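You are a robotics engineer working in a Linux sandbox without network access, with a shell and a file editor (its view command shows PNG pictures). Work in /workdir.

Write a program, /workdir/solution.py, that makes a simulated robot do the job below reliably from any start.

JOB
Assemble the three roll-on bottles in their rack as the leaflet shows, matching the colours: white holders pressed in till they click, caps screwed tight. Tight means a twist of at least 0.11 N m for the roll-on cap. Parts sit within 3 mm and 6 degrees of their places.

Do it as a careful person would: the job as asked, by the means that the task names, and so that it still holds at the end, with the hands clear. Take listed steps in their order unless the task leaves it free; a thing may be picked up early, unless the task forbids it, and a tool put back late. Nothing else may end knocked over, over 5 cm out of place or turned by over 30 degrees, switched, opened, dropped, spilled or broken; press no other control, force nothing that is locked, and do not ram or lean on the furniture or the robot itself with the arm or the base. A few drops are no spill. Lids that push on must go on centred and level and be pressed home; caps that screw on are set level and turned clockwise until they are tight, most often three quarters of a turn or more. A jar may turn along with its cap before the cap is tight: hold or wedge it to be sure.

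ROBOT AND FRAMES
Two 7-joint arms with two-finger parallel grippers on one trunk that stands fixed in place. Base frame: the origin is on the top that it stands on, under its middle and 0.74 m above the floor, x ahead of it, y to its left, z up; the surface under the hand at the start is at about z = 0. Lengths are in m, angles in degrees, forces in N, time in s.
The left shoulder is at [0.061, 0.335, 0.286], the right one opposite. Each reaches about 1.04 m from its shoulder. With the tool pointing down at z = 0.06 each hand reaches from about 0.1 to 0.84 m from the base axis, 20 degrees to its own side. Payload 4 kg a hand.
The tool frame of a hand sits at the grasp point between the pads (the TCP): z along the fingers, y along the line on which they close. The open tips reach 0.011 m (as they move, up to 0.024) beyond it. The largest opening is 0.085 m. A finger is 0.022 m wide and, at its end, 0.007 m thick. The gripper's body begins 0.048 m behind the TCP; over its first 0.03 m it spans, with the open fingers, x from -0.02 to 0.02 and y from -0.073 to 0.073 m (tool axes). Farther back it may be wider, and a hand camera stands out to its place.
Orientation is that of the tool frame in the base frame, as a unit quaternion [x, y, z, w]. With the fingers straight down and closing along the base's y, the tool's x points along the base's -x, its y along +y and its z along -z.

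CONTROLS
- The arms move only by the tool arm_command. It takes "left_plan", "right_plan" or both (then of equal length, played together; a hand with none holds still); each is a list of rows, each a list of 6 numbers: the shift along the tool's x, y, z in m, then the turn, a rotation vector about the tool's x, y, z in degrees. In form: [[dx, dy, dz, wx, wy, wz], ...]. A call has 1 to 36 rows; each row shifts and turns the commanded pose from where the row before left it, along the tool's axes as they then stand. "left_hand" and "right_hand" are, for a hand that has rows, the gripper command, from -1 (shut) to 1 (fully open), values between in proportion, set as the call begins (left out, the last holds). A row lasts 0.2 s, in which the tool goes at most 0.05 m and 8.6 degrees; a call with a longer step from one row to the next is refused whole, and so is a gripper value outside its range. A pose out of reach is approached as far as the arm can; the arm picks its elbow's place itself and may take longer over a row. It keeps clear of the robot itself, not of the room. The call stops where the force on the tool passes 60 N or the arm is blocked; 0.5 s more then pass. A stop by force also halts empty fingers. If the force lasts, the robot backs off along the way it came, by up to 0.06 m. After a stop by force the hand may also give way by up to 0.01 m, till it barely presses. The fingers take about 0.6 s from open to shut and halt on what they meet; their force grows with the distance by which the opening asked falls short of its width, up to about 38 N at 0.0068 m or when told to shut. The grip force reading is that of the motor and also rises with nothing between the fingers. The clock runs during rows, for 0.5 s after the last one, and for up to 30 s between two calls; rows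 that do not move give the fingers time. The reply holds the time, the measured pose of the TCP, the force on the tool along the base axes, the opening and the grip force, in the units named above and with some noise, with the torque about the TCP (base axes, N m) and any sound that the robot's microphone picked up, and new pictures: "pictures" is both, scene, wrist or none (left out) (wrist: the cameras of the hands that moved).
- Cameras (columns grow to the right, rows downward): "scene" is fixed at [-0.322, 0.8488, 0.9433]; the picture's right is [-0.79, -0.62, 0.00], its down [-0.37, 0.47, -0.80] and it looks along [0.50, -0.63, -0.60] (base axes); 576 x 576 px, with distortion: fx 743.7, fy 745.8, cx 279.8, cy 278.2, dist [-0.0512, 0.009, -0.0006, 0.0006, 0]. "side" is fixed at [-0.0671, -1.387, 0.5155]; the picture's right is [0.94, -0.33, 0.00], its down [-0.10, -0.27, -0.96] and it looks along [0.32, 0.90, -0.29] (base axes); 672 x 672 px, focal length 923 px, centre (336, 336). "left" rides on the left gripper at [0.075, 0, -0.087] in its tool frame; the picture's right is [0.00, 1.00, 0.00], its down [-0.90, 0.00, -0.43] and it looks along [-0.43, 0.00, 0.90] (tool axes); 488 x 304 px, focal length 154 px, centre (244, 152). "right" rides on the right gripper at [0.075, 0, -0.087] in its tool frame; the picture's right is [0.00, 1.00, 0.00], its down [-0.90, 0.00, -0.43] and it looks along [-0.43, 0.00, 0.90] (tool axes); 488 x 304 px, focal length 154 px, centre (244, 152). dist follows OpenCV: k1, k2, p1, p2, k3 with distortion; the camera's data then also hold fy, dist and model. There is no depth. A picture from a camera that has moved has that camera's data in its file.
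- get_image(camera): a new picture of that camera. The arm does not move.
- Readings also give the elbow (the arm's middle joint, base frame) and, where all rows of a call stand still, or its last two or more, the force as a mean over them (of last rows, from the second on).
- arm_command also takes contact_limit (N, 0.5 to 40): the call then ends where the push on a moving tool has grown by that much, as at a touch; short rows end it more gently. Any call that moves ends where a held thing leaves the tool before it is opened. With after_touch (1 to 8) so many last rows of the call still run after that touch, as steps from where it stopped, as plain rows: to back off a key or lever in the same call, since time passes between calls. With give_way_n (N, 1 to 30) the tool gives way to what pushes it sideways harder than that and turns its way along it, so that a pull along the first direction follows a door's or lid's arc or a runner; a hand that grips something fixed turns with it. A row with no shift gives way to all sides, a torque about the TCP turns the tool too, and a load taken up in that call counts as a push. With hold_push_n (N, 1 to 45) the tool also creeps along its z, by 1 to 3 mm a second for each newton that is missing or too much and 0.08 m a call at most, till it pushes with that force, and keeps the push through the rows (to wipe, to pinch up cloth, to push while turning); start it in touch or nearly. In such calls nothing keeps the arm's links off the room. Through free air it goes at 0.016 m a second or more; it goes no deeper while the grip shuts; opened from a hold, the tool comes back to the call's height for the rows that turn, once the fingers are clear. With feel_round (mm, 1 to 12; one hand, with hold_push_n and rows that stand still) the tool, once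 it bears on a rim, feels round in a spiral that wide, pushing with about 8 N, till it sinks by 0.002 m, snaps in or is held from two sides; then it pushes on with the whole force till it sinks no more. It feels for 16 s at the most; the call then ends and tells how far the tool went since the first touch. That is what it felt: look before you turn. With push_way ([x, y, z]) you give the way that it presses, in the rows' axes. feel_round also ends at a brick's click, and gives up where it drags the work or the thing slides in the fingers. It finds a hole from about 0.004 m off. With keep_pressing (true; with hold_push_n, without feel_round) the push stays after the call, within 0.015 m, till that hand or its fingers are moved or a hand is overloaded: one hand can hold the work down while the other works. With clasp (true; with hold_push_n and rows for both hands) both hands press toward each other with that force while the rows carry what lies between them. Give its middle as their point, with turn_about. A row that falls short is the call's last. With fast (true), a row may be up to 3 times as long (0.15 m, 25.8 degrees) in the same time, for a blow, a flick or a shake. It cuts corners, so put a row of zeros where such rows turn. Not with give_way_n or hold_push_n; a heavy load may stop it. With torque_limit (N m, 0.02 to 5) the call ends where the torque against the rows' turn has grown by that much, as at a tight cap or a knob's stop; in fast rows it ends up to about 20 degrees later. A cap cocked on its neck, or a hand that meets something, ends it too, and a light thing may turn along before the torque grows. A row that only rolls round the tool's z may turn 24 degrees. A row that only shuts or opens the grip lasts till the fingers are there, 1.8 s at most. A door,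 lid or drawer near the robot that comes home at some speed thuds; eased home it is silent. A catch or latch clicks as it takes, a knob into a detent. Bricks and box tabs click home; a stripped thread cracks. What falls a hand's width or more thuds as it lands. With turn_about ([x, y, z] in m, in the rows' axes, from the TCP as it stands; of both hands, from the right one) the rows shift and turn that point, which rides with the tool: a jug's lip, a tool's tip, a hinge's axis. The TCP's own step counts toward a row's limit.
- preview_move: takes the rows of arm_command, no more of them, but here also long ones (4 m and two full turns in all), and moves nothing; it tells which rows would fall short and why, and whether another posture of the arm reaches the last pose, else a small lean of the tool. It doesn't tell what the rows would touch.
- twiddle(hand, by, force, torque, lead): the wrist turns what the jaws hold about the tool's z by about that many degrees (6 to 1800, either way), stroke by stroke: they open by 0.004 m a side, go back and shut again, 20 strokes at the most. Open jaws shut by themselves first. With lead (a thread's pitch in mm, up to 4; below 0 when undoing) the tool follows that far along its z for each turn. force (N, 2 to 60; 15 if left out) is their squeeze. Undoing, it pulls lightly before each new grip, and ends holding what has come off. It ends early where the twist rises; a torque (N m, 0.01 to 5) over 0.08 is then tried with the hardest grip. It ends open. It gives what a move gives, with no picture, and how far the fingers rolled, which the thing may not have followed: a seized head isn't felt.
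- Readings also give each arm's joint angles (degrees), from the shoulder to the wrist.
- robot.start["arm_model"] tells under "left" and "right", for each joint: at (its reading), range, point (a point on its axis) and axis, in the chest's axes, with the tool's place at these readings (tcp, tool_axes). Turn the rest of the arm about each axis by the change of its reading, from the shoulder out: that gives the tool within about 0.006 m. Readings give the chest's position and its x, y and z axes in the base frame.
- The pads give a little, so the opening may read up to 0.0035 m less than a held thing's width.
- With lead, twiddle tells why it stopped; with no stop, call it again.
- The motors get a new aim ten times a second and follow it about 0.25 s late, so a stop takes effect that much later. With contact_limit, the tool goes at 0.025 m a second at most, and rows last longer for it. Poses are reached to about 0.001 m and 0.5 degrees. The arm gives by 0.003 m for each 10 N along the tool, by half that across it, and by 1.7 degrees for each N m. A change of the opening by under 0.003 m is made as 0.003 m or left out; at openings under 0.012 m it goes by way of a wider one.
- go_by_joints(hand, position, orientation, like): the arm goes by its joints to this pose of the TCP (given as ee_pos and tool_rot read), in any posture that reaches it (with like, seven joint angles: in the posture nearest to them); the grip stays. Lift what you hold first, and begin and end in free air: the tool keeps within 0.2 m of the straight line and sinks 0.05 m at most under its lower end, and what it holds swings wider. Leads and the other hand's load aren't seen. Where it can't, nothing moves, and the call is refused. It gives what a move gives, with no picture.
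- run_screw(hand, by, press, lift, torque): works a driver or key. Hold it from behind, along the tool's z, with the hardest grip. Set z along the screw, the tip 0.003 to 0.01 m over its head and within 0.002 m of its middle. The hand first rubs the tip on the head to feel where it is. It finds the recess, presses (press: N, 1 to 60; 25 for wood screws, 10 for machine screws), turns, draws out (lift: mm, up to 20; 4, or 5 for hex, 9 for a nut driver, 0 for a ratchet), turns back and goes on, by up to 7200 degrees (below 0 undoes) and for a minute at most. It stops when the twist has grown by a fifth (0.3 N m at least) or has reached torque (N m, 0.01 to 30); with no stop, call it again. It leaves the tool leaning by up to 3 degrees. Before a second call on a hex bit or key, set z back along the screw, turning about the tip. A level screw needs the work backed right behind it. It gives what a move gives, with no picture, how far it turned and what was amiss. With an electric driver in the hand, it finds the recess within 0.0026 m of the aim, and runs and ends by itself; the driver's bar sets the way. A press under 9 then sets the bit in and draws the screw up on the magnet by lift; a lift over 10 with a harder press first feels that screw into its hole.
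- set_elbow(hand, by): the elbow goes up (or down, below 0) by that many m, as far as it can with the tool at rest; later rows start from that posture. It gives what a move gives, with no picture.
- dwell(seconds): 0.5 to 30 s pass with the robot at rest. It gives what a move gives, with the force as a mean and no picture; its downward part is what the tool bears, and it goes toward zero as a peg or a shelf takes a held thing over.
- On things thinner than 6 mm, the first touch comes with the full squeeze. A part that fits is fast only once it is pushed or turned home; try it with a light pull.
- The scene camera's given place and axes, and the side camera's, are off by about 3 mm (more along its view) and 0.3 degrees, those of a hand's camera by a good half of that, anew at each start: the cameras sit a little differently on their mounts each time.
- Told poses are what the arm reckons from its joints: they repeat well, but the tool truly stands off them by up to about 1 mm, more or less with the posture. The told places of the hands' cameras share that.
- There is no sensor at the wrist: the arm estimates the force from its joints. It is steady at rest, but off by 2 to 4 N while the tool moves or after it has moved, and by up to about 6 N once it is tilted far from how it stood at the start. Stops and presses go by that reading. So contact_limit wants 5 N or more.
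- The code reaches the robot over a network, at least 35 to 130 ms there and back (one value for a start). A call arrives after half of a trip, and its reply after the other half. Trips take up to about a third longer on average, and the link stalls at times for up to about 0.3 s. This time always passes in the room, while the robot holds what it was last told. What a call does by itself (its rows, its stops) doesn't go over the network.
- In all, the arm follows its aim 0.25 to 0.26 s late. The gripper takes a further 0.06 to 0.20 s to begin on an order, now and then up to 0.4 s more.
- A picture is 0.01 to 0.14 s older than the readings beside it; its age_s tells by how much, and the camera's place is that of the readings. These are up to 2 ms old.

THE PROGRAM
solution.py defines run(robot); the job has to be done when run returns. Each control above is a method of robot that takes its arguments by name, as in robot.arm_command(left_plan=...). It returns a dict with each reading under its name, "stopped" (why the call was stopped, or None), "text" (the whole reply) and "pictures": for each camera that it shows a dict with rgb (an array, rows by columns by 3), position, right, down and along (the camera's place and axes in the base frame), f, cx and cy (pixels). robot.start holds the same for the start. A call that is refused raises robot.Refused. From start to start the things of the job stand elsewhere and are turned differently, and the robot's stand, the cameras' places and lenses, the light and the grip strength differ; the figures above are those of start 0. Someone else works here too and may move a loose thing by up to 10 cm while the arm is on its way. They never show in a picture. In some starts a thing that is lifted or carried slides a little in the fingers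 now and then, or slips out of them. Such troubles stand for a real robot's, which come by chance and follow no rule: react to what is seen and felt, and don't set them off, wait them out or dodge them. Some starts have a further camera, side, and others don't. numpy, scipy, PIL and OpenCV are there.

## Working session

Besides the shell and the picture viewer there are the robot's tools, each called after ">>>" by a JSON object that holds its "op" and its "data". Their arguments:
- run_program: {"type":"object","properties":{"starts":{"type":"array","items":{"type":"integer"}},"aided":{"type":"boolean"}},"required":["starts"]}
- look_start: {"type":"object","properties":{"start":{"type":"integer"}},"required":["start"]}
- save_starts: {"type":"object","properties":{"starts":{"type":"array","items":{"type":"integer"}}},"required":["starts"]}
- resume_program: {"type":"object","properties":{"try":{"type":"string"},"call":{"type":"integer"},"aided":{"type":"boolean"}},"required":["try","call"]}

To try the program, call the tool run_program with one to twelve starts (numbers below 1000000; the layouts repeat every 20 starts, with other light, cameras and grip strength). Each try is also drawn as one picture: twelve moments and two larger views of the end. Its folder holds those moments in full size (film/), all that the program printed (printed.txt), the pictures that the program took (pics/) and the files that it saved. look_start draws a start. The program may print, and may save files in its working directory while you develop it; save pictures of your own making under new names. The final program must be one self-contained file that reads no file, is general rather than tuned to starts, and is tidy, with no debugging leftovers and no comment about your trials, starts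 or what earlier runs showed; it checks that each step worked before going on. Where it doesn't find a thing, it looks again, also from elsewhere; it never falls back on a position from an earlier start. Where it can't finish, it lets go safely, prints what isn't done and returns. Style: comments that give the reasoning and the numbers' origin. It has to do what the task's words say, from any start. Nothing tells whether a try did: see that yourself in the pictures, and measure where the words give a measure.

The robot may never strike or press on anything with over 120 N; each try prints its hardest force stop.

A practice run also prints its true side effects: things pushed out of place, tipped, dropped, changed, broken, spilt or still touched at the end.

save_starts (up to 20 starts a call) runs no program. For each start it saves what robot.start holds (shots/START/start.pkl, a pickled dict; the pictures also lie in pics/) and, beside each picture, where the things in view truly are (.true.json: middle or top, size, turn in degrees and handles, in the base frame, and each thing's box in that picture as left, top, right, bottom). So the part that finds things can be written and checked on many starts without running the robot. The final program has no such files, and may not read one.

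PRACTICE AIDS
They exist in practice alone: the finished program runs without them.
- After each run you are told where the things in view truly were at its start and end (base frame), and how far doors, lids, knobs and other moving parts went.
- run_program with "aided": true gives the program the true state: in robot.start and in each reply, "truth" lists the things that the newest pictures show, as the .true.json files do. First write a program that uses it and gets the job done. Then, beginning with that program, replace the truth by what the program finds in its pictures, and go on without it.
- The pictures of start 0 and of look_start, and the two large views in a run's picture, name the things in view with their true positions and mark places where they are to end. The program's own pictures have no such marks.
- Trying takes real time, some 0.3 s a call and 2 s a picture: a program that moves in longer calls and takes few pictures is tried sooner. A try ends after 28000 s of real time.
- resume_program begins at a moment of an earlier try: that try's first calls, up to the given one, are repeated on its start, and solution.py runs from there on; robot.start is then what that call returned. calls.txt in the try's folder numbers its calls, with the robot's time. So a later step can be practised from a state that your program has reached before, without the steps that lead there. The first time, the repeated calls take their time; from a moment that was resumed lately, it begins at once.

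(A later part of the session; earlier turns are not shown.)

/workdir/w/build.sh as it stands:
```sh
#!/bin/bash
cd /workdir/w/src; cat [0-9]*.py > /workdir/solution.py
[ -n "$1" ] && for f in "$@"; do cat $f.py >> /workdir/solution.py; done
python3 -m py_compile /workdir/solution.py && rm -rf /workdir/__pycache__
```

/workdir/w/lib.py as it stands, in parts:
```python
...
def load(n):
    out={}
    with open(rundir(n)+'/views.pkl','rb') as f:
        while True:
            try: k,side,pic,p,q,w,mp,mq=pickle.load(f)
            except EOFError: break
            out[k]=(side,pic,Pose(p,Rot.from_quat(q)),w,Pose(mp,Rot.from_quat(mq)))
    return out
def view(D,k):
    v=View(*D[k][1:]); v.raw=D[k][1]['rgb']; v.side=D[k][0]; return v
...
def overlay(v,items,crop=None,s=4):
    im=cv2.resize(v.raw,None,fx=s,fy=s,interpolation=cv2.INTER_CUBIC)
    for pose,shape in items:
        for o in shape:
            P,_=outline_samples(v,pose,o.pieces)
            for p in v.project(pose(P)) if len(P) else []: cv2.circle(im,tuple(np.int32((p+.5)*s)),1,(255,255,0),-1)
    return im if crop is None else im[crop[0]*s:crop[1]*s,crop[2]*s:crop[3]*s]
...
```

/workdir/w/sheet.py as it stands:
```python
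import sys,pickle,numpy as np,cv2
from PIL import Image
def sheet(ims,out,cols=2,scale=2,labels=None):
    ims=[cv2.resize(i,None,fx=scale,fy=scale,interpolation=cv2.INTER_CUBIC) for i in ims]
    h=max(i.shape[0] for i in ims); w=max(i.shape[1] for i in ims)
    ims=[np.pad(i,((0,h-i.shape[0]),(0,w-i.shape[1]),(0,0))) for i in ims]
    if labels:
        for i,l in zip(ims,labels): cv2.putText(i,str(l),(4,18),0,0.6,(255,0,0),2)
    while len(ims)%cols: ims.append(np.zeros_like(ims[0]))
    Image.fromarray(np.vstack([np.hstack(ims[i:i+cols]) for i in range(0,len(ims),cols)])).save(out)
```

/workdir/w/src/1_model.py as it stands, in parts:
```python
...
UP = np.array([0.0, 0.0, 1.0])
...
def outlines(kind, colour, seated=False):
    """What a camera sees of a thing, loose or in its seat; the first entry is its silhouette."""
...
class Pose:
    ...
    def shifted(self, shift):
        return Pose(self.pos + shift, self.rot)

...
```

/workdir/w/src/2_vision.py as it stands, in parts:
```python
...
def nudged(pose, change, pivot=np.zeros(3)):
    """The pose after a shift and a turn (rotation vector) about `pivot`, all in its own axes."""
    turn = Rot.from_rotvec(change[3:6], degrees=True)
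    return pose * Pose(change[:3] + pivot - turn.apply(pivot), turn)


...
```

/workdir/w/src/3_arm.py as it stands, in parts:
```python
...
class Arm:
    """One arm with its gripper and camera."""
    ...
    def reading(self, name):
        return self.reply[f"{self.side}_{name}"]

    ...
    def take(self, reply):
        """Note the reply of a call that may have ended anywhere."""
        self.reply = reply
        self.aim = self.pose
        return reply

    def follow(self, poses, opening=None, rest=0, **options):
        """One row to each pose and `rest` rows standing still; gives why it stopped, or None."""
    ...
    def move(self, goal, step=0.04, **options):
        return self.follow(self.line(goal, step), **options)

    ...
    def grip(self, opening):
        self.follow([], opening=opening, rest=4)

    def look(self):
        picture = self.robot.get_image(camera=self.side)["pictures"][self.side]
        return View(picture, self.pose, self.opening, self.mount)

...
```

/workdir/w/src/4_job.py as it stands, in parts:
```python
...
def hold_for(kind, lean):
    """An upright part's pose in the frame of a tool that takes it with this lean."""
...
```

```bash
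cd /workdir/w; f=/workdir/runs/012_start1/printed.txt; n=$(grep -n "===== ball pink" $f | cut -d: -f1); m=$(grep -n "===== cap green" $f | cut -d: -f1); sed -n "${n},${m}p" $f | sed 's/(right hand)//; s/; the commanded pose.*//; s/the force on the tool changed by as much as was asked/TOUCH/; s/the torque grew by the amount asked/TORQUE/' | cut -c1-190
```

```text
  # ===== ball pink
  # survey []
      222.4 r [ 350.2 -410.1  270.5] h0.1 l0.2 w85.2 g0.2 F[0.7, 0.6, -1.4] T0.14 q[  1   1  17 112   0  66  16] 
    [view 37 right]
      223.8 r [ 349.7 -309.   270.5] h0.2 l0.3 w85.2 g0.1 F[0.0, 0.3, -0.6] T0.15 q[ 11   0   7 114   0  66  -4] 
    [view 38 right]
  # survey [([0.245, -0.375, 0.005], 0.85), ([0.246, -0.375, 0.005], 0.83)]
      226.7 r [ 245.5 -374.9   71. ] h-10.1 l13.8 w33.6 g0.0 F[-0.1, 0.6, -0.8] T0.17 q[ -4  24  12 139  -7  32  12] 
    [view 39 right]
  # close [([0.2449, -0.3753, 0.005], np.float64(0.0), 1.0), ([0.0927, -0.2251, 0.005], np.float64(0.0), 0.0), ([0.0635, -0.4691, 0.005], np.float64(0.0), 0.0), ([0.3493, -0.2342, 0.005], np
      227.5 r [ 244.  -375.5   51.9] h-10.1 l14.2 w33.6 g0.1 F[0.4, 0.0, -0.3] T0.22 q[ -5  28  11 140  -8  27  13] 
      228.7 r [ 244.7 -375.6   35.5] h-10.1 l14.2 w33.6 g0.0 F[-0.7, 0.0, 0.0] T0.2 q[ -6  31  10 140 -10  24  14] 
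      230.5 r [ 244.7 -375.6   35.6] h-10.1 l14.2 w16.0 g21.8 F[-0.4, 0.1, 0.2] T0.22 q[ -6  31  10 140 -10  24  14] 
  @ roller ball [0.244, -0.375, 0.013] tool [ 4.8 -0.4 22.1] tilt 0 yaw -87.0
    [view 40 right]
  # in hand [-1.0819 -0.034  -2.1957] 0.0 0.98
      234.6 r [104.3 -95.4 135.5] h-5.5 l0.3 w16.0 g22.6 F[0.2, 1.2, -0.3] T0.09 q[ 57  10 -25 136   7  36 -93] 
  @ roller ball [0.11, -0.096, 0.113] tool [ 5.6 -0.  22.5] tilt 14 yaw -83.0
    [view 41 right]
  # in hand [-2.6929 -0.2178 -3.9544] 0.0 1.0
  # rack [-0.2701 -0.7618  0.    ] -0.31340282746833736 1.0 266
      235.7 r [103.3 -96.6 129.5] h-6.0 l0.3 w16.0 g22.8 F[0.7, 0.6, -0.3] T0.26 q[ 58  10 -24 137   8  34 -95] 
      236.7 r [103.6 -96.8 126.5] h-6.1 l0.3 w16.0 g22.6 F[-0.3, 0.9, -0.4] T-0.01 q[ 58  11 -24 138   8  33 -94] 
      237.6 r [103.2 -96.9 124.6] h-6.1 l0.3 w16.0 g22.3 F[-0.4, 0.6, -0.6] T0.2 q[ 58  11 -24 138   8  32 -94] 
  # lined up [-0.1484  0.1903  0.725 ]
      238.5 r [102.8 -97.6 116.1] h-6.1 l0.3 w16.0 g22.3 F[-0.1, 0.7, 0.2] T0.2 q[ 59  13 -24 139  10  30 -96] 
  # foot 0.08620203116126696 [-0.5484 -0.5097  0.023 ]
      240.2 r [102.8 -97.4 116.1] h-6.1 l0.3 w27.6 g0.0 F[-0.3, 1.0, 0.0] T0.08 q[ 60  13 -23 138  10  30 -97] 
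      241.4 r [103.6 -97.3 140.7] h-6.1 l0.3 w27.6 g0.0 F[0.4, 1.2, -0.3] T0.17 q[ 57   8 -25 136   6  37 -93] 
    [view 42 right]
  # rack [ 0.1149 -0.0388  0.    ] 0.018380945984858954 1.0 257
  # inspect ball [-0.9287  1.0936  0.    ] 1.0
  # ===== ball green
  # survey [([0.237, -0.232, 0.005], 0.86), ([0.237, -0.231, 0.005], 0.87)]
      244.8 r [ 236.4 -232.    71.2] h30.0 l11.0 w33.6 g0.0 F[-0.1, -0.7, -0.3] T-0.03 q[  4  27 -32 138  24  32 -26] 
    [view 43 right]
  # close [([0.2366, -0.2311, 0.005], np.float64(0.0), 1.0)]
      245.7 r [ 235.2 -231.8   52.1] h30.0 l11.1 w33.6 g0.0 F[-1.3, 0.9, -0.6] T0.25 q[  8  30 -28 139  28  28 -30] 
      246.9 r [ 235.4 -231.7   35.2] h29.9 l10.9 w33.6 g0.1 F[-1.1, -0.2, -0.2] T0.1 q[ 12  33 -23 140  31  23 -33] 
      248.6 r [ 235.4 -231.7   35.3] h29.9 l10.9 w16.0 g22.5 F[-1.1, -0.2, -0.5] T0.08 q[ 12  33 -23 140  31  23 -33] 
  @ roller ball [0.237, -0.231, 0.013] tool [ 5.9  0.2 21.6] tilt 1 yaw -87.0
    [view 44 right]
  # in hand [-1.9473  0.2279 -3.7323] 0.0 1.0
      252.1 r [126.8 -35.5 135.3] h-6.0 l0.1 w16.0 g22.4 F[-0.4, -0.4, 0.0] T0.1 q[ 64  16 -16 126   7  38 -90] 
  @ roller ball [0.133, -0.036, 0.114] tool [ 6.2 -0.2 21.3] tilt 11 yaw -123.0
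    [view 45 right]
  # in hand [-2.3294 -0.2519 -4.0892] 0.0 1.0
  # rack [-0.0847 -0.1664  0.    ] -0.009531474817947583 1.0 245
      253.2 r [127.1 -35.5 129.2] h-5.8 l0.1 w16.0 g22.5 F[-0.5, -0.8, 0.6] T0.15 q[ 64  17 -15 127   7  37 -91] 
      254.1 r [127.4 -35.6 126.1] h-5.8 l0.2 w16.0 g22.3 F[-0.3, -0.6, 0.7] T0.21 q[ 64  17 -15 127   8  37 -91] 
      255.1 r [127.3 -35.2 123.9] h-6.4 l0.1 w16.0 g22.7 F[-0.3, -0.2, 0.2] T0.1 q[ 65  18 -15 128   8  36 -92] 
      256.0 r [127.4 -35.9 126.4] h-6.0 l0.1 w16.0 g22.0 F[-0.3, -0.2, -0.1] T0.02 q[ 64  17 -15 127   8  36 -91] 
      256.9 r [127.5 -35.7 123.9] h-5.8 l0.1 w16.0 g22.2 F[0.3, -0.6, -0.3] T0.11 q[ 65  17 -15 128   8  36 -91] 
  # lined up [0.2997 0.0102 0.2603]
      257.8 r [127.2 -35.8 115.3] h-6.0 l0.3 w16.0 g22.4 F[0.8, -0.3, -0.4] T0.08 q[ 65  18 -14 128   9  34 -92] 
  # foot 0.08568183605006847 [-0.0003 -0.0898 -0.0215]
      259.3 r [127.2 -36.1 115.8] h-6.0 l0.4 w27.6 g0.1 F[1.0, -0.5, -0.6] T0.12 q[ 65  18 -15 129   9  34 -92] 
      260.5 r [127.4 -36.2 141. ] h-6.0 l0.4 w27.6 g0.2 F[-0.2, -0.2, -0.3] T0.11 q[ 64  15 -16 126   7  39 -90] 
    [view 46 right]
  # rack [-0.0345  0.0975  0.    ] 0.030584375112596263 1.0 236
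  # inspect ball [-0.4288  0.2139  0.    ] 1.0
  # ===== ball violet
  # survey [([0.241, -0.303, 0.005], 0.79), ([0.241, -0.303, 0.005], 0.79), ([0.493, -0.339, 0.005], 0.45)]
      264.4 r [ 239.  -303.6   71.1] h9.6 l14.2 w33.6 g0.0 F[-1.2, 0.0, -0.2] T0.13 q[ 10  23   1 140   0  31   2] 
    [view 47 right]
  # close [([0.2406, -0.303, 0.005], np.float64(0.0), 1.0)]
      265.3 r [ 242.  -302.6   51.9] h10.1 l14.2 w33.6 g0.0 F[0.4, 0.9, 0.8] T0.14 q[ 10  27   1 140   0  26   2] 
      266.5 r [ 240.  -302.9   35.9] h10.1 l13.9 w33.6 g0.1 F[-0.7, 0.2, -0.1] T0.18 q[  9  31   1 142  -1  22   3] 
      268.2 r [ 240.  -303.4   35.9] h10.1 l13.9 w16.0 g22.8 F[-0.5, -0.1, -0.1] T0.18 q[  9  31   1 142  -1  22   3] 
  @ roller ball [0.24, -0.303, 0.013] tool [ 5.6 -0.2 22.2] tilt 2 yaw -87.0
    [view 48 right]
  # in hand [-1.7435 -0.1916 -2.7687] 0.0 1.0
      272.6 r [149.5  26.3 135.2] h-5.7 l0.3 w16.0 g22.1 F[-0.5, 0.2, -0.1] T0.13 q[ 65  23 -14 115   8  43 -89] 
  @ roller ball [0.156, 0.025, 0.113] tool [ 6.6  0.5 22.2] tilt 14 yaw -103.0
    [view 49 right]
  # in hand [-2.6479 -0.0508 -5.6474] 0.0 1.0
  # rack [-0.1058  0.1094  0.    ] 0.006115747353618417 1.0 227
      273.7 r [150.   26.2 129. ] h-6.3 l0.4 w16.0 g22.7 F[-0.3, 0.0, -0.8] T0.15 q[ 66  23 -13 116   8  41 -90] 
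      274.6 r [149.9  26.2 127.3] h-5.7 l0.3 w16.0 g22.5 F[-0.7, -0.3, -0.6] T0.14 q[ 66  24 -13 116   8  42 -90] 
      275.6 r [150.   26.  124.2] h-6.1 l0.2 w16.0 g22.7 F[-0.3, -0.2, -0.4] T0.16 q[ 65  24 -13 116   8  41 -90] 
  # lined up [-0.1402 -0.167   0.1215]
      276.4 r [149.9  26.7 115.8] h-6.1 l0.1 w16.0 g22.7 F[-0.2, 0.3, -0.2] T0.08 q[ 66  25 -13 117   8  39 -90] 
  # foot 0.08570934440933381 [-0.2402  0.533   0.0121]
      278.0 r [149.9  26.7 115.8] h-6.1 l0.1 w27.6 g0.1 F[-0.2, 0.3, 0.1] T0.08 q[ 66  25 -13 117   8  39 -90] 
      279.1 r [150.3  26.6 140.9] h-6.1 l0.2 w27.6 g0.0 F[-0.4, 0.9, -1.0] T0.17 q[ 65  22 -14 115   7  44 -89] 
    [view 50 right]
  # rack [-0.4563 -0.1102  0.    ] -0.013860116920398013 1.0 221
  # inspect ball [ 0.2498 -0.4173  0.    ] 0.74
  # ===== cap pink
  # survey [([0.357, -0.225, 0.005], 0.88), ([0.5, -0.412, 0.005], 0.53), ([0.357, -0.225, 0.005], 0.89), ([0.501, -0.421, 0.005], 0.49)]
      282.9 r [ 357.3 -224.6   90. ] h40.2 l0.3 w48.8 g0.1 F[-0.9, 0.5, 0.1] T0.11 q[  9  24 -14 128  11  30  10] 
    [view 51 right]
  # close [([0.3572, -0.2242, 0.005], np.float64(0.0), 1.0), ([0.546, -0.3084, 0.005], np.float64(0.0), 0.29)]
      283.8 r [ 356.6 -224.6   71.7] h40.2 l0.1 w48.4 g0.1 F[-0.4, 1.2, -0.3] T0.08 q[ 10  26 -12 129  12  26   8] 
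      285.5 r [ 357.5 -223.9   43.2] h39.7 l0.1 w48.4 g0.0 F[-1.3, 0.8, 0.2] T0.08 q[ 12  31  -9 130  14  20   6] 
      287.2 r [ 357.6 -223.9   43.1] h39.7 l0.1 w31.2 g30.0 F[-1.4, 0.9, 0.2] T0.07 q[ 12  31  -9 130  14  20   6] 
  @ roll-on cap [0.357, -0.225, 0.023] tool [-1.2  0.5 20.1] tilt 0 yaw -87.0
    [view 52 right]
  # in hand [ 1.847  -0.7471  5.5244] 9.5 0.84
      291.1 r [108.8 -97.6 149.8] h-6.1 l0.4 w31.2 g30.1 F[0.0, 0.3, 0.1] T0.05 q[ 70   6  -9 135   2  39 -86] 
  @ roll-on cap [0.108, -0.098, 0.13] tool [-0.9  0.4 19.8] tilt 0 yaw -133.0
    [view 53 right]
  # in hand [ 1.7019 -0.6016  3.5676] 7.0 0.7
  # rack [0.5503 0.0405 0.    ] -0.01958809619966928 1.0 239
      292.1 r [109.5 -97.9 138. ] h-6.1 l0.2 w31.2 g30.9 F[-0.4, 0.6, -0.7] T0.07 q[ 70   8  -9 137   2  36 -86] 
      293.1 r [109.5 -98.1 134.9] h-6.0 l0.2 w31.2 g30.6 F[-0.2, 0.5, -0.4] T0.15 q[ 70   8  -9 137   2  35 -86] 
      294.0 r [109.6 -97.7 131.3] h-6.0 l0.4 w31.2 g30.4 F[-0.4, 0.4, -0.3] T0.1 q[ 70   9  -8 137   3  34 -87] 
  # lined up [ 0.0672  0.1192 -0.7997]
      295.9 r [109.6 -97.9 107.8] h-6.0 l0.3 w31.2 g30.4 F[-0.3, 0.9, 0.2] T0.15 q[ 70  13  -8 140   4  27 -88] stopped in row 1 : TOUCH
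  # foot 0.06970293246936177 [ 0.0672 -0.0808 -0.0026]
      297.1 r [109.8 -97.7 107.7] h-22.4 l0.1 w31.2 g30.5 F[-1.1, 0.2, 3.4] T0.04 q[  74   13   -4  140    2   27 -102] 
      298.6 r [110.  -97.6 106.6] h-22.4 l0.1 w42.0 g0.0 F[-0.5, 0.2, -0.2] T0.11 q[  74   13   -4  140    2   27 -102] 
  # stroke 16.41312289273722 0.04 0.11 [0.0005 0.0004 0.0685]
      301.8 r [110.  -97.6 106.4] h177.8 l0.3 w42.0 g0.0 F[-0.3, -0.7, -1.2] T0.06 q[ 22  39 -80 138  55  49  35] 
      303.5 r [109.9 -97.6 106.3] h177.8 l0.3 w30.0 g31.2 F[-0.2, -0.7, -0.7] T0.05 q[ 22  39 -80 138  55  49  35] 
      309.9 r [108.9 -96.8 104.8] h-22.3 l0.4 w30.0 g30.7 F[-1.1, 0.1, 2.2] T0.01 q[  60   15  -21  139   11   27 -112] 
      312.2 r [108.9 -96.8 104.7] h-22.3 l0.4 w42.0 g0.0 F[1.6, -0.7, -0.9] T0.01 q[  60   15  -21  140   11   27 -112] 
  # stroke 216.49627648173495 0.01 0.01 [-0.0008  0.0013  0.0666]
      315.5 r [109.7 -97.7 103.7] h177.6 l0.4 w42.0 g0.0 F[-0.5, 0.3, 0.3] T0.01 q[ 22  43 -84 139  58  53  30] 
      317.2 r [109.7 -97.7 103.7] h177.6 l0.3 w31.2 g31.0 F[-0.5, 0.0, 0.7] T0.0 q[ 22  43 -84 139  58  53  30] 
      326.0 r [109.2 -96.8 102.1] h-22.1 l0.3 w31.2 g31.0 F[-2.9, 0.4, 6.7] T0.06 q[  56   16  -25  140   14   27 -115] 
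      327.9 r [109.1 -96.8 102.1] h-22.3 l0.3 w42.0 g0.1 F[-0.5, 0.6, 0.4] T0.03 q[  57   16  -25  140   14   27 -116] 
  # stroke 416.2375190499791 0.06 0.03 [-0.0006  0.0012  0.064 ]
      331.1 r [110.2 -97.4 100.3] h178.2 l0.3 w42.0 g0.0 F[-0.4, 1.2, -0.9] T0.14 q[ 22  50 -88 139  62  60  25] 
      332.7 r [110.  -97.6 100. ] h177.6 l0.2 w30.4 g31.6 F[-0.7, 1.0, -0.9] T0.06 q[ 22  50 -88 139  62  60  25] 
      338.3 r [109.  -97.5  98.9] h48.7 l0.2 w30.4 g30.4 F[-0.4, 0.5, -0.7] T0.16 q[ 36  24 -53 139  37  32 -70] stopped in row 20 : TORQUE
      339.7 r [108.8 -97.3  98.9] h48.8 l0.2 w30.4 g30.7 F[-0.2, 0.7, -0.6] T0.16 q[ 36  24 -53 139  37  32 -70] 
      341.2 r [108.8 -97.3  98.8] h48.8 l0.2 w42.4 g0.0 F[-0.4, 0.7, -0.5] T0.16 q[ 36  24 -53 139  37  32 -70] 
  # stroke 545.161759084065 0.16 0.16 [-0.0007 -0.      0.0607]
      342.8 r [108.8 -97.3  98.9] h48.8 l0.2 w30.4 g30.7 F[-0.4, 0.6, -0.2] T0.17 q[ 36  24 -53 139  37  32 -70] 
      343.8 r [108.9 -97.   98.6] h43.9 l0.1 w30.4 g31.1 F[-0.4, 0.4, -0.6] T0.09 q[ 37  23 -51 139  36  31 -74] stopped in row 3 : TORQUE
      345.1 r [108.8 -96.9  98.8] h44.0 l0.1 w30.4 g30.5 F[-0.6, 0.3, -0.6] T0.08 q[ 37  23 -51 139  36  31 -74] 
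      346.6 r [108.8 -96.9  98.7] h44.0 l0.1 w42.4 g0.1 F[-0.5, 0.5, -1.1] T0.09 q[ 37  23 -51 139  36  31 -74] 
  # stroke 549.9923392401773 0.08 0.09 [-0.0007  0.0005  0.0606]
      348.2 r [108.8 -96.9  98.8] h44.0 l0.1 w30.4 g30.8 F[-0.7, 0.5, -1.0] T0.09 q[ 37  23 -51 139  36  31 -74] 
      349.2 r [108.8 -96.7  98.6] h38.6 l0.0 w30.8 g31.1 F[0.4, 1.0, -0.4] T0.14 q[ 39  22 -49 139  34  30 -77] stopped in row 3 : TORQUE
      350.5 r [108.8 -96.7  98.6] h38.6 l0.0 w30.8 g31.0 F[0.2, 1.0, -0.6] T0.14 q[ 39  22 -49 139  34  30 -77] 
      352.1 r [108.8 -96.7  98.6] h38.6 l0.0 w41.6 g0.0 F[0.1, 0.9, -0.4] T0.14 q[ 39  22 -49 139  34  30 -77] 
  # stroke 555.3970265114767 0.14 0.14 [-0.0006  0.0007  0.0605]
      353.8 r [108.9 -96.7  98.7] h38.6 l0.0 w30.8 g31.2 F[0.0, 0.9, -0.4] T0.13 q[ 39  22 -49 139  34  30 -77] 
      354.8 r [109.4 -96.8  98.1] h33.8 l0.1 w31.2 g31.0 F[0.5, 1.5, -0.7] T0.06 q[ 40  22 -47 139  33  30 -80] stopped in row 3 : TORQUE
      356.2 r [109.4 -96.9  98.1] h33.8 l0.1 w31.2 g31.1 F[0.4, 1.4, -0.8] T0.06 q[ 40  22 -47 139  33  30 -80] 
      357.7 r [109.4 -96.9  98. ] h33.8 l0.1 w42.0 g0.1 F[0.2, 1.2, -0.8] T0.08 q[ 40  22 -47 139  33  30 -80] 
  # stroke 560.2155877274741 0.06 0.08 [0.     0.0006 0.0599]
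      359.4 r [109.4 -96.9  98.1] h33.8 l0.1 w31.2 g30.5 F[0.5, 1.5, -0.5] T0.07 q[ 40  22 -47 139  33  30 -80] 
      360.5 r [109.6 -96.7  97.9] h26.2 l0.1 w31.2 g30.5 F[1.0, 1.0, 0.5] T0.19 q[ 42  21 -44 140  31  29 -86] stopped in row 3 : TORQUE
      361.9 r [109.6 -96.8  97.9] h26.2 l0.1 w31.2 g30.6 F[1.0, 1.3, 0.4] T0.17 q[ 42  21 -44 140  31  29 -86] 
      363.4 r [109.5 -96.8  97.9] h26.2 l0.1 w42.0 g0.1 F[0.4, 0.8, 0.6] T0.19 q[ 42  21 -44 140  31  29 -86] 
  # stroke 567.8037273282459 0.17 0.19 [0.0001 0.0007 0.0598]
      365.1 r [109.6 -96.8  97.9] h26.1 l0.1 w31.2 g30.9 F[0.7, 0.7, 0.7] T0.19 q[ 42  21 -44 140  31  29 -86] 
      366.5 r [109.7 -97.4  97.5] h8.6 l0.3 w30.4 g30.6 F[-0.1, 0.5, 0.3] T0.05 q[ 47  19 -38 140  26  28 -99] stopped in row 4 : TORQUE
      367.8 r [109.6 -97.3  97.5] h8.7 l0.2 w30.4 g31.1 F[0.0, 0.4, 0.4] T0.07 q[ 47  19 -38 140  26  28 -99] 
      369.4 r [109.6 -97.3  97.5] h8.7 l0.2 w42.0 g0.1 F[-0.2, 0.6, 0.0] T0.06 q[ 47  19 -38 140  26  28 -99] 
  # stroke 585.3266069158515 0.07 0.06 [0.0002 0.0004 0.0594]
      371.1 r [109.6 -97.3  97.5] h8.7 l0.2 w30.4 g31.1 F[-0.3, 0.6, 0.2] T0.06 q[ 47  19 -38 140  26  28 -99] 
      372.1 r [109.3 -97.3  97.4] h6.0 l0.2 w30.4 g31.2 F[-0.4, 0.5, 0.9] T0.14 q[  48   19  -37  140   26   27 -100] stopped in row 2 : TORQUE
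      373.4 r [109.3 -97.3  97.4] h6.0 l0.2 w30.4 g30.7 F[-0.3, 0.6, 0.8] T0.14 q[  48   19  -37  140   26   27 -100] 
      374.9 r [109.3 -97.3  97.3] h6.0 l0.2 w42.4 g0.1 F[-0.3, 0.4, 0.8] T0.13 q[  48   19  -37  140   26   27 -100] 
  # stroke 588.0855516432568 0.14 0.13 [-0.0001  0.0004  0.0592]
      376.5 r [109.3 -97.3  97.3] h6.0 l0.2 w30.4 g31.3 F[-0.3, 0.5, 1.0] T0.13 q[  48   19  -37  140   26   27 -100] 
      377.8 r [109.  -97.7 147.6] h6.0 l0.2 w30.4 g31.1 F[1.0, 0.3, -1.6] T0.11 q[ 36  10 -46 135  12  39 -85] 
  @ roller ball [0.108, -0.098, 0.14] tool [-1.1  0.2  7.6] tilt 9 yaw -12.0
  @ ball holder [0.109, -0.098, 0.132] tool [-0.1  0.3 15.6] tilt 0 yaw -146.0
  @ roll-on cap [0.109, -0.098, 0.134] tool [-0.1  0.3 13.6] tilt 0 yaw 48.0
    [view 54 right]
  # rack [0.0679 0.1612 0.    ] -0.008415701405738218 1.0 255
  # inspect cap [ 1.161  -1.7639  0.    ] 0.22123893805309736
  # ===== cap green
```

```bash
cd /workdir/w; grep -nE "29[4-9]\.[0-9]" /workdir/runs/012_start1/calls.txt | cut -c1-160 | head; cat > src/exp.py <<'E'
def run(robot):
    R = Arm(robot, "right")
    R.look()
    for i in range(3):
        r = R.take(robot.twiddle(hand="right", by=900, force=15, torque=0.25, lead=2.5))
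        R.look()
        for t in robot.get_image(camera="right").get("truth", []):
            if t["name"] in ("roll-on cap", "capping rack") and t["centre"][0] < 0.2: print(t)
    R.grip(0)
    out = []
    for i in range(6):
        R.follow([nudged(R.aim, np.array([0, 0, 0, 0, 0, 3]))], rest=3)
        out.append(R.reading("torque")[2])
        for t in robot.get_image(camera="right").get("truth", []):
            if t["name"] in ("roll-on cap", "capping rack", "roll-on bottle") and t["centre"][1] < -0.03 and t["centre"][0] < .2: print(t["name"], t["yaw"])
    R.grip(0.042); R.move(R.aim.shifted(UP * 0.04)); R.look()
    print(out)
E
./build.sh dev exp
```

```text
193:193 294.0 s arm_command
194:194 295.9 s arm_command
195:195 297.1 s arm_command
196:196 298.6 s arm_command
```

>>> {"op": "resume_program", "data": {"try": "012_start1", "call": 194, "aided": true}}

```text
start 1: the program ran to its end; ended at 390 s after 26 calls; force stops 0; side effects: none; picture: runs/013_start1/film.png
truly, at the start (base frame, m): capping rack middle [0.14, -0.039, 0.015], turned 69.0 degrees; roll-on bottle middle [0.422, 0.405, 0.04], turned -96.0 degrees; roller ball middle [0.244, -0.375, 0.013], turned -87.0 degrees; roll-on bottle middle [0.415, 0.333, 0.04], turned -96.0 degrees; roller ball middle [0.237, -0.231, 0.013], turned -87.0 degrees; roll-on bottle middle [0.43, 0.477, 0.04], turned -96.0 degrees; roller ball middle [0.24, -0.303, 0.013], turned -87.0 degrees; ball holder middle [0.311, 0.489, 0.015], turned -96.0 degrees; roll-on cap middle [0.356, -0.225, 0.023], turned -87.0 degrees; ball holder middle [0.303, 0.418, 0.015], turned -96.0 degrees; roll-on cap middle [0.36, -0.296, 0.023], turned -87.0 degrees; ball holder middle [0.295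, 0.346, 0.015], turned -96.0 degrees; roll-on cap middle [0.364, -0.368, 0.023], turned -87.0 degrees; roll-on leaflet middle [0.56, -0.33, 0.133], turned -90.0 degrees; second roll-on tray middle [0.3, -0.3, 0.006], turned -87.0 degrees; first roll-on tray middle [0.363, 0.411, 0.006], turned -96.0 degrees
truly, at the end (base frame, m): capping rack middle [0.14, -0.039, 0.015], turned 69.0 degrees; roll-on bottle middle [0.109, -0.097, 0.045], turned 157.0 degrees; roller ball middle [0.109, -0.098, 0.089], turned -73.0 degrees; roll-on bottle middle [0.133, -0.036, 0.045], turned 159.0 degrees; roller ball middle [0.133, -0.036, 0.089], turned -122.0 degrees; roll-on bottle middle [0.156, 0.025, 0.045], turned 69.0 degrees; roller ball middle [0.156, 0.025, 0.089], turned -103.0 degrees; ball holder middle [0.109, -0.097, 0.081], turned -150.0 degrees; roll-on cap middle [0.109, -0.097, 0.084], turned 44.0 degrees; ball holder middle [0.156, 0.025, 0.081], turned -137.0 degrees; roll-on cap middle [0.36, -0.296, 0.023], turned -87.0 degrees; ball holder middle [0.133, -0.036, 0.081], turned -117.0 degrees; roll-on cap middle [0.364, -0.368, 0.023], turned -87.0 degrees; second roll-on tray middle [0.3, -0.3, 0.006], turned -87.0 degrees; first roll-on tray middle [0.363, 0.411, 0.006], turned -96.0 degrees
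, 'foot_top_z': [0.0, 0.03]}
{'name': 'roll-on cap', 'centre': [0.109, -0.098, 0.084], 'size': [0.031, 0.031, 0.036], 'yaw': 46.0, 'tilt': 0, 'foot_top_z': [0.066, 0.102]}
      377.4 r [108.3 -97.1 103.8] h-37.3 l0.7 w46.0 g0.1 F[-0.3, -0.5, -0.9] T0.09 q[107  15  36 141 -20  28 -91] fingers rolled: 2.0 | strokes: 2 | stopped: the twist at the wrist rose to the torque asked for
  @ roller ball [0.109, -0.098, 0.089] tool [ 1.3  0.3 14.8] tilt 9 yaw -70.0
  @ ball holder [0.109, -0.098, 0.081] tool [ 1.4  0.2 22.8] tilt 0 yaw -147.0
  @ roll-on cap [0.109, -0.098, 0.084] tool [ 1.3  0.3 19.8] tilt 0 yaw 47.0
    [view 4 right]
{'name': 'capping rack', 'centre': [0.14, -0.039, 0.015], 'size': [0.2, 0.084, 0.03], 'yaw': 69.0, 'tilt': 0, 'foot_top_z': [0.0, 0.03]}
{'name': 'roll-on cap', 'centre': [0.109, -0.098, 0.084], 'size': [0.031, 0.031, 0.036], 'yaw': 47.0, 'tilt': 0, 'foot_top_z': [0.066, 0.102]}
      379.2 r [108.3 -97.1 103.8] h-37.3 l0.7 w30.8 g30.1 F[-0.3, -0.8, -0.7] T0.09 q[107  15  36 141 -20  28 -91] 
      380.6 r [108.4 -96.9 103.8] h-40.0 l0.7 w30.8 g30.1 F[0.1, -0.4, -1.2] T0.28 q[108  15  37 141 -20  28 -94] 
capping rack 69.0
roll-on bottle 157.0
roll-on bottle 159.0
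roll-on cap 44.0
      382.0 r [108.2 -96.8 103.8] h-42.5 l0.7 w31.2 g30.6 F[0.3, 0.1, -1.6] T0.55 q[108  15  37 141 -21  28 -96] 
capping rack 69.0
roll-on bottle 156.0
roll-on bottle 159.0
roll-on cap 44.0
      383.4 r [108.4 -96.7 103.9] h-45.8 l0.9 w31.2 g30.2 F[-1.7, 2.3, -1.7] T0.51 q[108  15  38 141 -22  28 -98] 
capping rack 69.0
roll-on bottle 156.0
roll-on bottle 159.0
roll-on cap 44.0
      384.7 r [108.4 -96.8 103.9] h-48.8 l0.6 w31.2 g30.4 F[-0.4, 0.0, -1.1] T0.46 q[ 109   15   39  141  -22   28 -101] 
capping rack 69.0
roll-on bottle 156.0
roll-on bottle 159.0
roll-on cap 44.0
      386.1 r [108.2 -96.6 103.9] h-51.8 l0.7 w30.8 g30.8 F[-0.8, 1.0, -1.2] T0.34 q[ 110   15   40  141  -22   28 -104] 
capping rack 69.0
roll-on bottle 156.0
roll-on bottle 159.0
roll-on cap 44.0
      387.5 r [108.3 -96.5 103.9] h-55.0 l0.7 w30.8 g30.1 F[-0.8, 0.2, -1.5] T0.35 q[ 111   15   41  141  -22   29 -106] 
capping rack 69.0
roll-on bottle 157.0
roll-on bottle 159.0
roll-on cap 44.0
      389.1 r [108.3 -96.5 103.8] h-55.5 l0.6 w41.6 g0.0 F[-0.6, 0.0, -1.4] T0.17 q[ 111   15   41  141  -22   29 -107] 
      390.0 r [108.3 -97.2 144.1] h-55.5 l0.7 w41.6 g0.0 F[0.3, 0.6, -0.1] T0.12 q[ 119    7   47  138  -10   38 -121] 
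    [view 5 right]
[0.28, 0.55, 0.51, 0.46, 0.34, 0.35]
```

```bash
grep -v "^{" /workdir/runs/013_start1/printed.txt | grep -E "^      [0-9]|cap \[" | head -12 | cut -c1-260
```

```text
  @ roll-on cap [0.109, -0.098, 0.088] tool [-0.7  0.3 19.9] tilt 0 yaw -132.0
      352.8 r [108.5 -97.3 103.8] h-19.5 l0.6 w46.4 g0.0 F[0.4, 0.6, -0.9] T0.07 q[105  15  33 141 -18  28 -76] fingers rolled: 523.0 | strokes: 6 | stopped: the twist at the wrist rose to the torque asked for
  @ roll-on cap [0.108, -0.098, 0.084] tool [-0.1  0.7 19.8] tilt 0 yaw 47.0
      365.0 r [108.4 -97.  103.8] h-30.6 l0.6 w45.6 g0.1 F[-0.2, 0.3, 0.1] T0.13 q[106  15  35 141 -19  28 -86] fingers rolled: 2.0 | strokes: 2 | stopped: the twist at the wrist rose to the torque asked for
  @ roll-on cap [0.109, -0.098, 0.084] tool [ 1.2  0.5 19.8] tilt 0 yaw 46.0
      377.4 r [108.3 -97.1 103.8] h-37.3 l0.7 w46.0 g0.1 F[-0.3, -0.5, -0.9] T0.09 q[107  15  36 141 -20  28 -91] fingers rolled: 2.0 | strokes: 2 | stopped: the twist at the wrist rose to the torque asked for
  @ roll-on cap [0.109, -0.098, 0.084] tool [ 1.3  0.3 19.8] tilt 0 yaw 47.0
      379.2 r [108.3 -97.1 103.8] h-37.3 l0.7 w30.8 g30.1 F[-0.3, -0.8, -0.7] T0.09 q[107  15  36 141 -20  28 -91] 
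      380.6 r [108.4 -96.9 103.8] h-40.0 l0.7 w30.8 g30.1 F[0.1, -0.4, -1.2] T0.28 q[108  15  37 141 -20  28 -94] 
      382.0 r [108.2 -96.8 103.8] h-42.5 l0.7 w31.2 g30.6 F[0.3, 0.1, -1.6] T0.55 q[108  15  37 141 -21  28 -96] 
      383.4 r [108.4 -96.7 103.9] h-45.8 l0.9 w31.2 g30.2 F[-1.7, 2.3, -1.7] T0.51 q[108  15  38 141 -22  28 -98] 
      384.7 r [108.4 -96.8 103.9] h-48.8 l0.6 w31.2 g30.4 F[-0.4, 0.0, -1.1] T0.46 q[ 109   15   39  141  -22   28 -101] 
```

```bash
cd /workdir/w
f=/workdir/runs/012_start7/printed.txt; n=$(grep -n "===== ball pink" $f | cut -d: -f1); sed -n "${n},\$p" $f | grep -E "^  #|heard|Trying|@ roller|out of reach|blocked" | grep -v "stroke\|lined" | cut -c1-200 | head -70; python3 - <<'E'
import pickle
f=open('/workdir/runs/012_start7/truth.pkl','rb'); last={}
while True:
    try: k,T=pickle.load(f)
    except EOFError: break
    c=sorted([(tuple(t['centre']),t['yaw']) for t in T if t['name']=='roll-on cap' and t['centre'][1]<-0.1 and t['centre'][2]<.03])
    if c and c!=last: print(k,c); last=c
E
```

```text
  # ===== ball pink
  # survey []
  # survey [([0.248, -0.311, 0.005], 0.8), ([0.249, -0.31, 0.005], 0.78)]
  # close [([0.2461, -0.3088, 0.005], np.float64(0.0), 0.88)]
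  @ roller ball [0.245, -0.309, 0.013] tool [ 3.9 -0.1 22.1] tilt 0 yaw -90.0
  # in hand [-1.4346  0.3351 -2.7555] 0.0 0.93
  @ roller ball [0.273, 0.22, 0.114] tool [ 2.7 -0.4 21.9] tilt 14 yaw 21.0
  # in hand [-2.042  -0.3677 -2.1848] 0.0 0.98
  # rack [0.8963 1.7151 0.    ] 0.00037822755160732413 1.0 244
  # foot 0.0862450524010289 [ 0.0297 -0.145   0.    ]
  # rack [0.2312 0.0091 0.    ] 0.06113511746937661 1.0 236
  # inspect ball [-0.213   1.0869  0.    ] 0.8367346938775511
  # ===== ball green
  # survey [([0.247, -0.167, 0.005], 0.87), ([0.247, -0.166, 0.005], 0.86)]
  # close [([0.2455, -0.1648, 0.005], np.float64(0.0), 1.0)]
  @ roller ball [0.245, -0.166, 0.013] tool [ 4.9  0.8 21.1] tilt 1 yaw -90.0
  # in hand [-0.5819  0.0414 -1.4441] 0.0 0.98
  @ roller ball [0.218, 0.189, 0.115] tool [ 4.3  0.8 20.6] tilt 5 yaw -9.0
  # in hand [-2.9901 -0.6282 -3.0673] 0.0 1.0
  # rack [-0.2958 -0.0722  0.    ] -0.0728214760190724 1.0 244
  # foot 0.08704042865236515 [0.1738 0.3417 0.0163]
  # rack [0.2482 0.0528 0.    ] 0.09925168458795497 1.0 237
  # inspect ball [0.5378 0.7153 0.    ] 1.0
  # ===== ball violet
  # survey [([0.247, -0.238, 0.005], 0.8), ([0.247, -0.238, 0.005], 0.81)]
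  # close [([0.2455, -0.2369, 0.005], np.float64(0.0), 0.98)]
  @ roller ball [0.245, -0.238, 0.013] tool [ 4.5  0.1 22.3] tilt 1 yaw -90.0
  # in hand [-1.0306  0.2032 -2.0868] 0.0 0.9
  @ roller ball [0.161, 0.155, 0.114] tool [ 4.1  0.5 22.3] tilt 11 yaw 1.0
  # in hand [-3.3876 -0.7933 -4.6723] 0.0 1.0
  # rack [-0.0093  0.1394  0.    ] -0.12195125369817106 1.0 243
  # foot 0.08580389279937632 [-0.6401  0.3963  0.0052]
  # rack [-0.1532 -0.0392  0.    ] 0.05507114282789871 1.0 235
  # inspect ball [1.1777 0.4386 0.    ] 0.6938775510204082
  # ===== cap pink
  # survey [([0.367, -0.166, 0.005], 0.86), ([0.514, -0.387, 0.005], 0.52), ([0.367, -0.165, 0.005], 0.86), ([0.514, -0.396, 0.005], 0.5)]
  # close [([0.3658, -0.1643, 0.005], np.float64(0.0), 1.0), ([0.5618, -0.3041, 0.005], np.float64(0.0), 0.33)]
  # in hand [ 1.7592 -0.0593  4.8475] 8.8 0.88
  # in hand [-0.2579 -0.5351  3.8798] 8.2 0.72
  # rack [ 0.0896 -0.1345  0.    ] 0.05372764363573879 1.0 202
  # foot 0.06979937762391783 [-0.8091  0.1176  0.0006]
  @ roller ball [0.273, 0.223, 0.139] tool [-0.8  1.  10.6] tilt 48 yaw 9.0
  # rack [-0.2573 -0.1607  0.    ] -0.0008068443818558535 1.0 196
  # inspect cap [ 0.5217 -1.1558  0.    ] 0.09090909090909091
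  # ===== cap green
  # survey [([0.367, -0.238, 0.005], 0.94), ([0.366, -0.237, 0.005], 0.94)]
      420.5 r [ 365.9 -237.9   91.2] h49.9 l0.1 w48.7 g0.1 F[0.8, 0.4, 0.4] T0.0 q[ -2  25 -24 127  19  32  13] right hand out of reach, approached as far as the arm can: row 1
  # close [([0.366, -0.2362, 0.005], np.float64(0.0), 1.0), ([0.558, -0.3324, 0.005], np.float64(0.0), 0.35)]
  # in hand [-2.1293 -0.2201  1.3721] 9.2 0.83
      431.8 r [215.6 189.6 150.9] h91.0 l0.0 w30.5 g32.6 F[-0.3, -0.9, 0.4] T-0.04 q[ 63  41 -18  79  14  62   8] right hand out of reach, approached as far as the arm can: row 1
  # in hand [-3.4621 -0.5545 -1.1206] 5.1 0.83
  # rack [0.3053 0.1963 0.    ] 0.009597656096559604 1.0 216
  # foot 0.06970237341223777 [-0.3605  0.6817 -0.0004]
  @ roller ball [0.216, 0.189, 0.139] tool [-2.1  0.9  9.5] tilt 27 yaw 5.0
  # rack [-0.2595  0.1347  0.    ] 0.0070888581094834535 1.0 218
  # inspect cap [-0.2764 -2.2382  0.    ] 0.17117117117117117
  # ===== cap violet
  # survey [([0.366, -0.309, 0.005], 0.82), ([0.129, 0.21, 0.005], 0.58), ([0.366, -0.309, 0.005], 0.82), ([0.132, 0.202, 0.005], 0.6)]
      535.4 r [ 366.5 -309.1   90.2] h50.1 l0.2 w49.3 g0.2 F[1.2, 1.1, 0.5] T-0.06 q[ -4  23 -10 129   8  29  38] right hand out of reach, approached as far as the arm can: row 1
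  # close [([0.3661, -0.308, 0.005], np.float64(0.0), 0.9), ([0.5519, -0.3474, 0.005], np.float64(0.0), 0.18)]
  # in hand [-2.4381 -0.0988  2.8015] 11.8 0.88
  # in hand [-3.8518 -0.3422  0.3423] 9.8 0.9
  # rack [0.0858 0.18   0.    ] -0.049212122388894386 0.6904761904761905 174
  # rack [0.0256 0.097  0.    ] -0.019866278507976176 0.735 147
Trying again: the rack is not to be seen.
  # ===== cap violet
  # survey []
  # survey [([0.366, -0.309, 0.005], 0.82), ([0.129, 0.211, 0.005], 0.58), ([0.365, -0.309, 0.005], 0.82), ([0.132, 0.202, 0.005], 0.6)]
  # close [([0.4073, -0.2575, 0.005], np.float64(0.0), 1.0), ([0.5465, -0.3498, 0.005], np.float64(0.0), 0.23)]
  # close [([0.4071, -0.2574, 0.005], np.float64(0.0), 1.0), ([0.571, -0.398, 0.005], np.float64(0.0), 0.0)]
1 [((0.365, -0.31, 0.023), -90.0), ((0.365, -0.238, 0.023), -90.0), ((0.365, -0.166, 0.023), -90.0)]
62 [((0.365, -0.31, 0.023), -90.0), ((0.365, -0.238, 0.023), -90.0)]
66 [((0.365, -0.31, 0.023), -90.0)]
69 [((0.364, -0.31, 0.023), -90.0)]
77 [((0.364, -0.31, 0.023), -91.0)]
79 [((0.406, -0.259, 0.023), -110.0)]
92 [((0.407, -0.259, 0.023), -110.0)]
100 [((0.406, -0.259, 0.023), -110.0)]
103 [((0.407, -0.259, 0.023), -110.0)]
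```

```bash
cd /workdir/w
grep -B1 "in hand" /workdir/runs/012_start7/printed.txt | grep view | tr -d '\n'; echo; grep -B1 "in hand" /workdir/runs/012_start1/printed.txt | grep view | tr -d '\n'; cat > t2.py <<'E'
from lib import *
ims=[];lab=[]
for r,items in (((12,1),[(52,'cap','pink'),(53,'cap','pink'),(56,'cap','green'),(57,'cap','green'),(40,'ball','pink'),(41,'ball','pink')]),):
  D=load(r)
  for k,kind,c in items:
    v=view(D,k); held=hold_for(kind,0)
    if kind=='ball': held=held.shifted([.005,0,0.0008])
    else: held=held.shifted([-.001,0,0])
    ims.append(overlay(v,[(v.tool*held,outlines(kind,c))],(135,215,199,289),7)); lab.append(k)
sheet(ims,'/workdir/w/z.png',3,1,lab)
E
python3 t2.py
```

```text
    [view 14 left]    [view 15 left]    [view 17 left]    [view 20 left]    [view 21 left]    [view 25 left]    [view 26 left]    [view 28 left]    [view 31 left]    [view 32 left]    [view 35 left]    [view 36 left]    [view 38 left]    [view 41 left]    [view 42 left]    [view 44 left]    [view 49 right]    [view 50 right]    [view 53 right]    [view 54 right]    [view 57 right]    [view 58 right]    [view 61 right]    [view 62 right]    [view 65 right]    [view 66 right]    [view 69 right]    [view 70 right]    [view 81 right]    [view 82 right]    [view 92 right]    [view 93 right]    [view 103 right]    [view 104 right]
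    [view 14 left]    [view 15 left]    [view 18 left]    [view 19 left]    [view 22 left]    [view 23 left]    [view 26 left]    [view 27 left]    [view 30 left]    [view 31 left]    [view 34 left]    [view 35 left]    [view 40 right]    [view 41 right]    [view 44 right]    [view 45 right]    [view 48 right]    [view 49 right]    [view 52 right]    [view 53 right]    [view 56 right]    [view 57 right]    [view 60 right]    [view 61 right]
```

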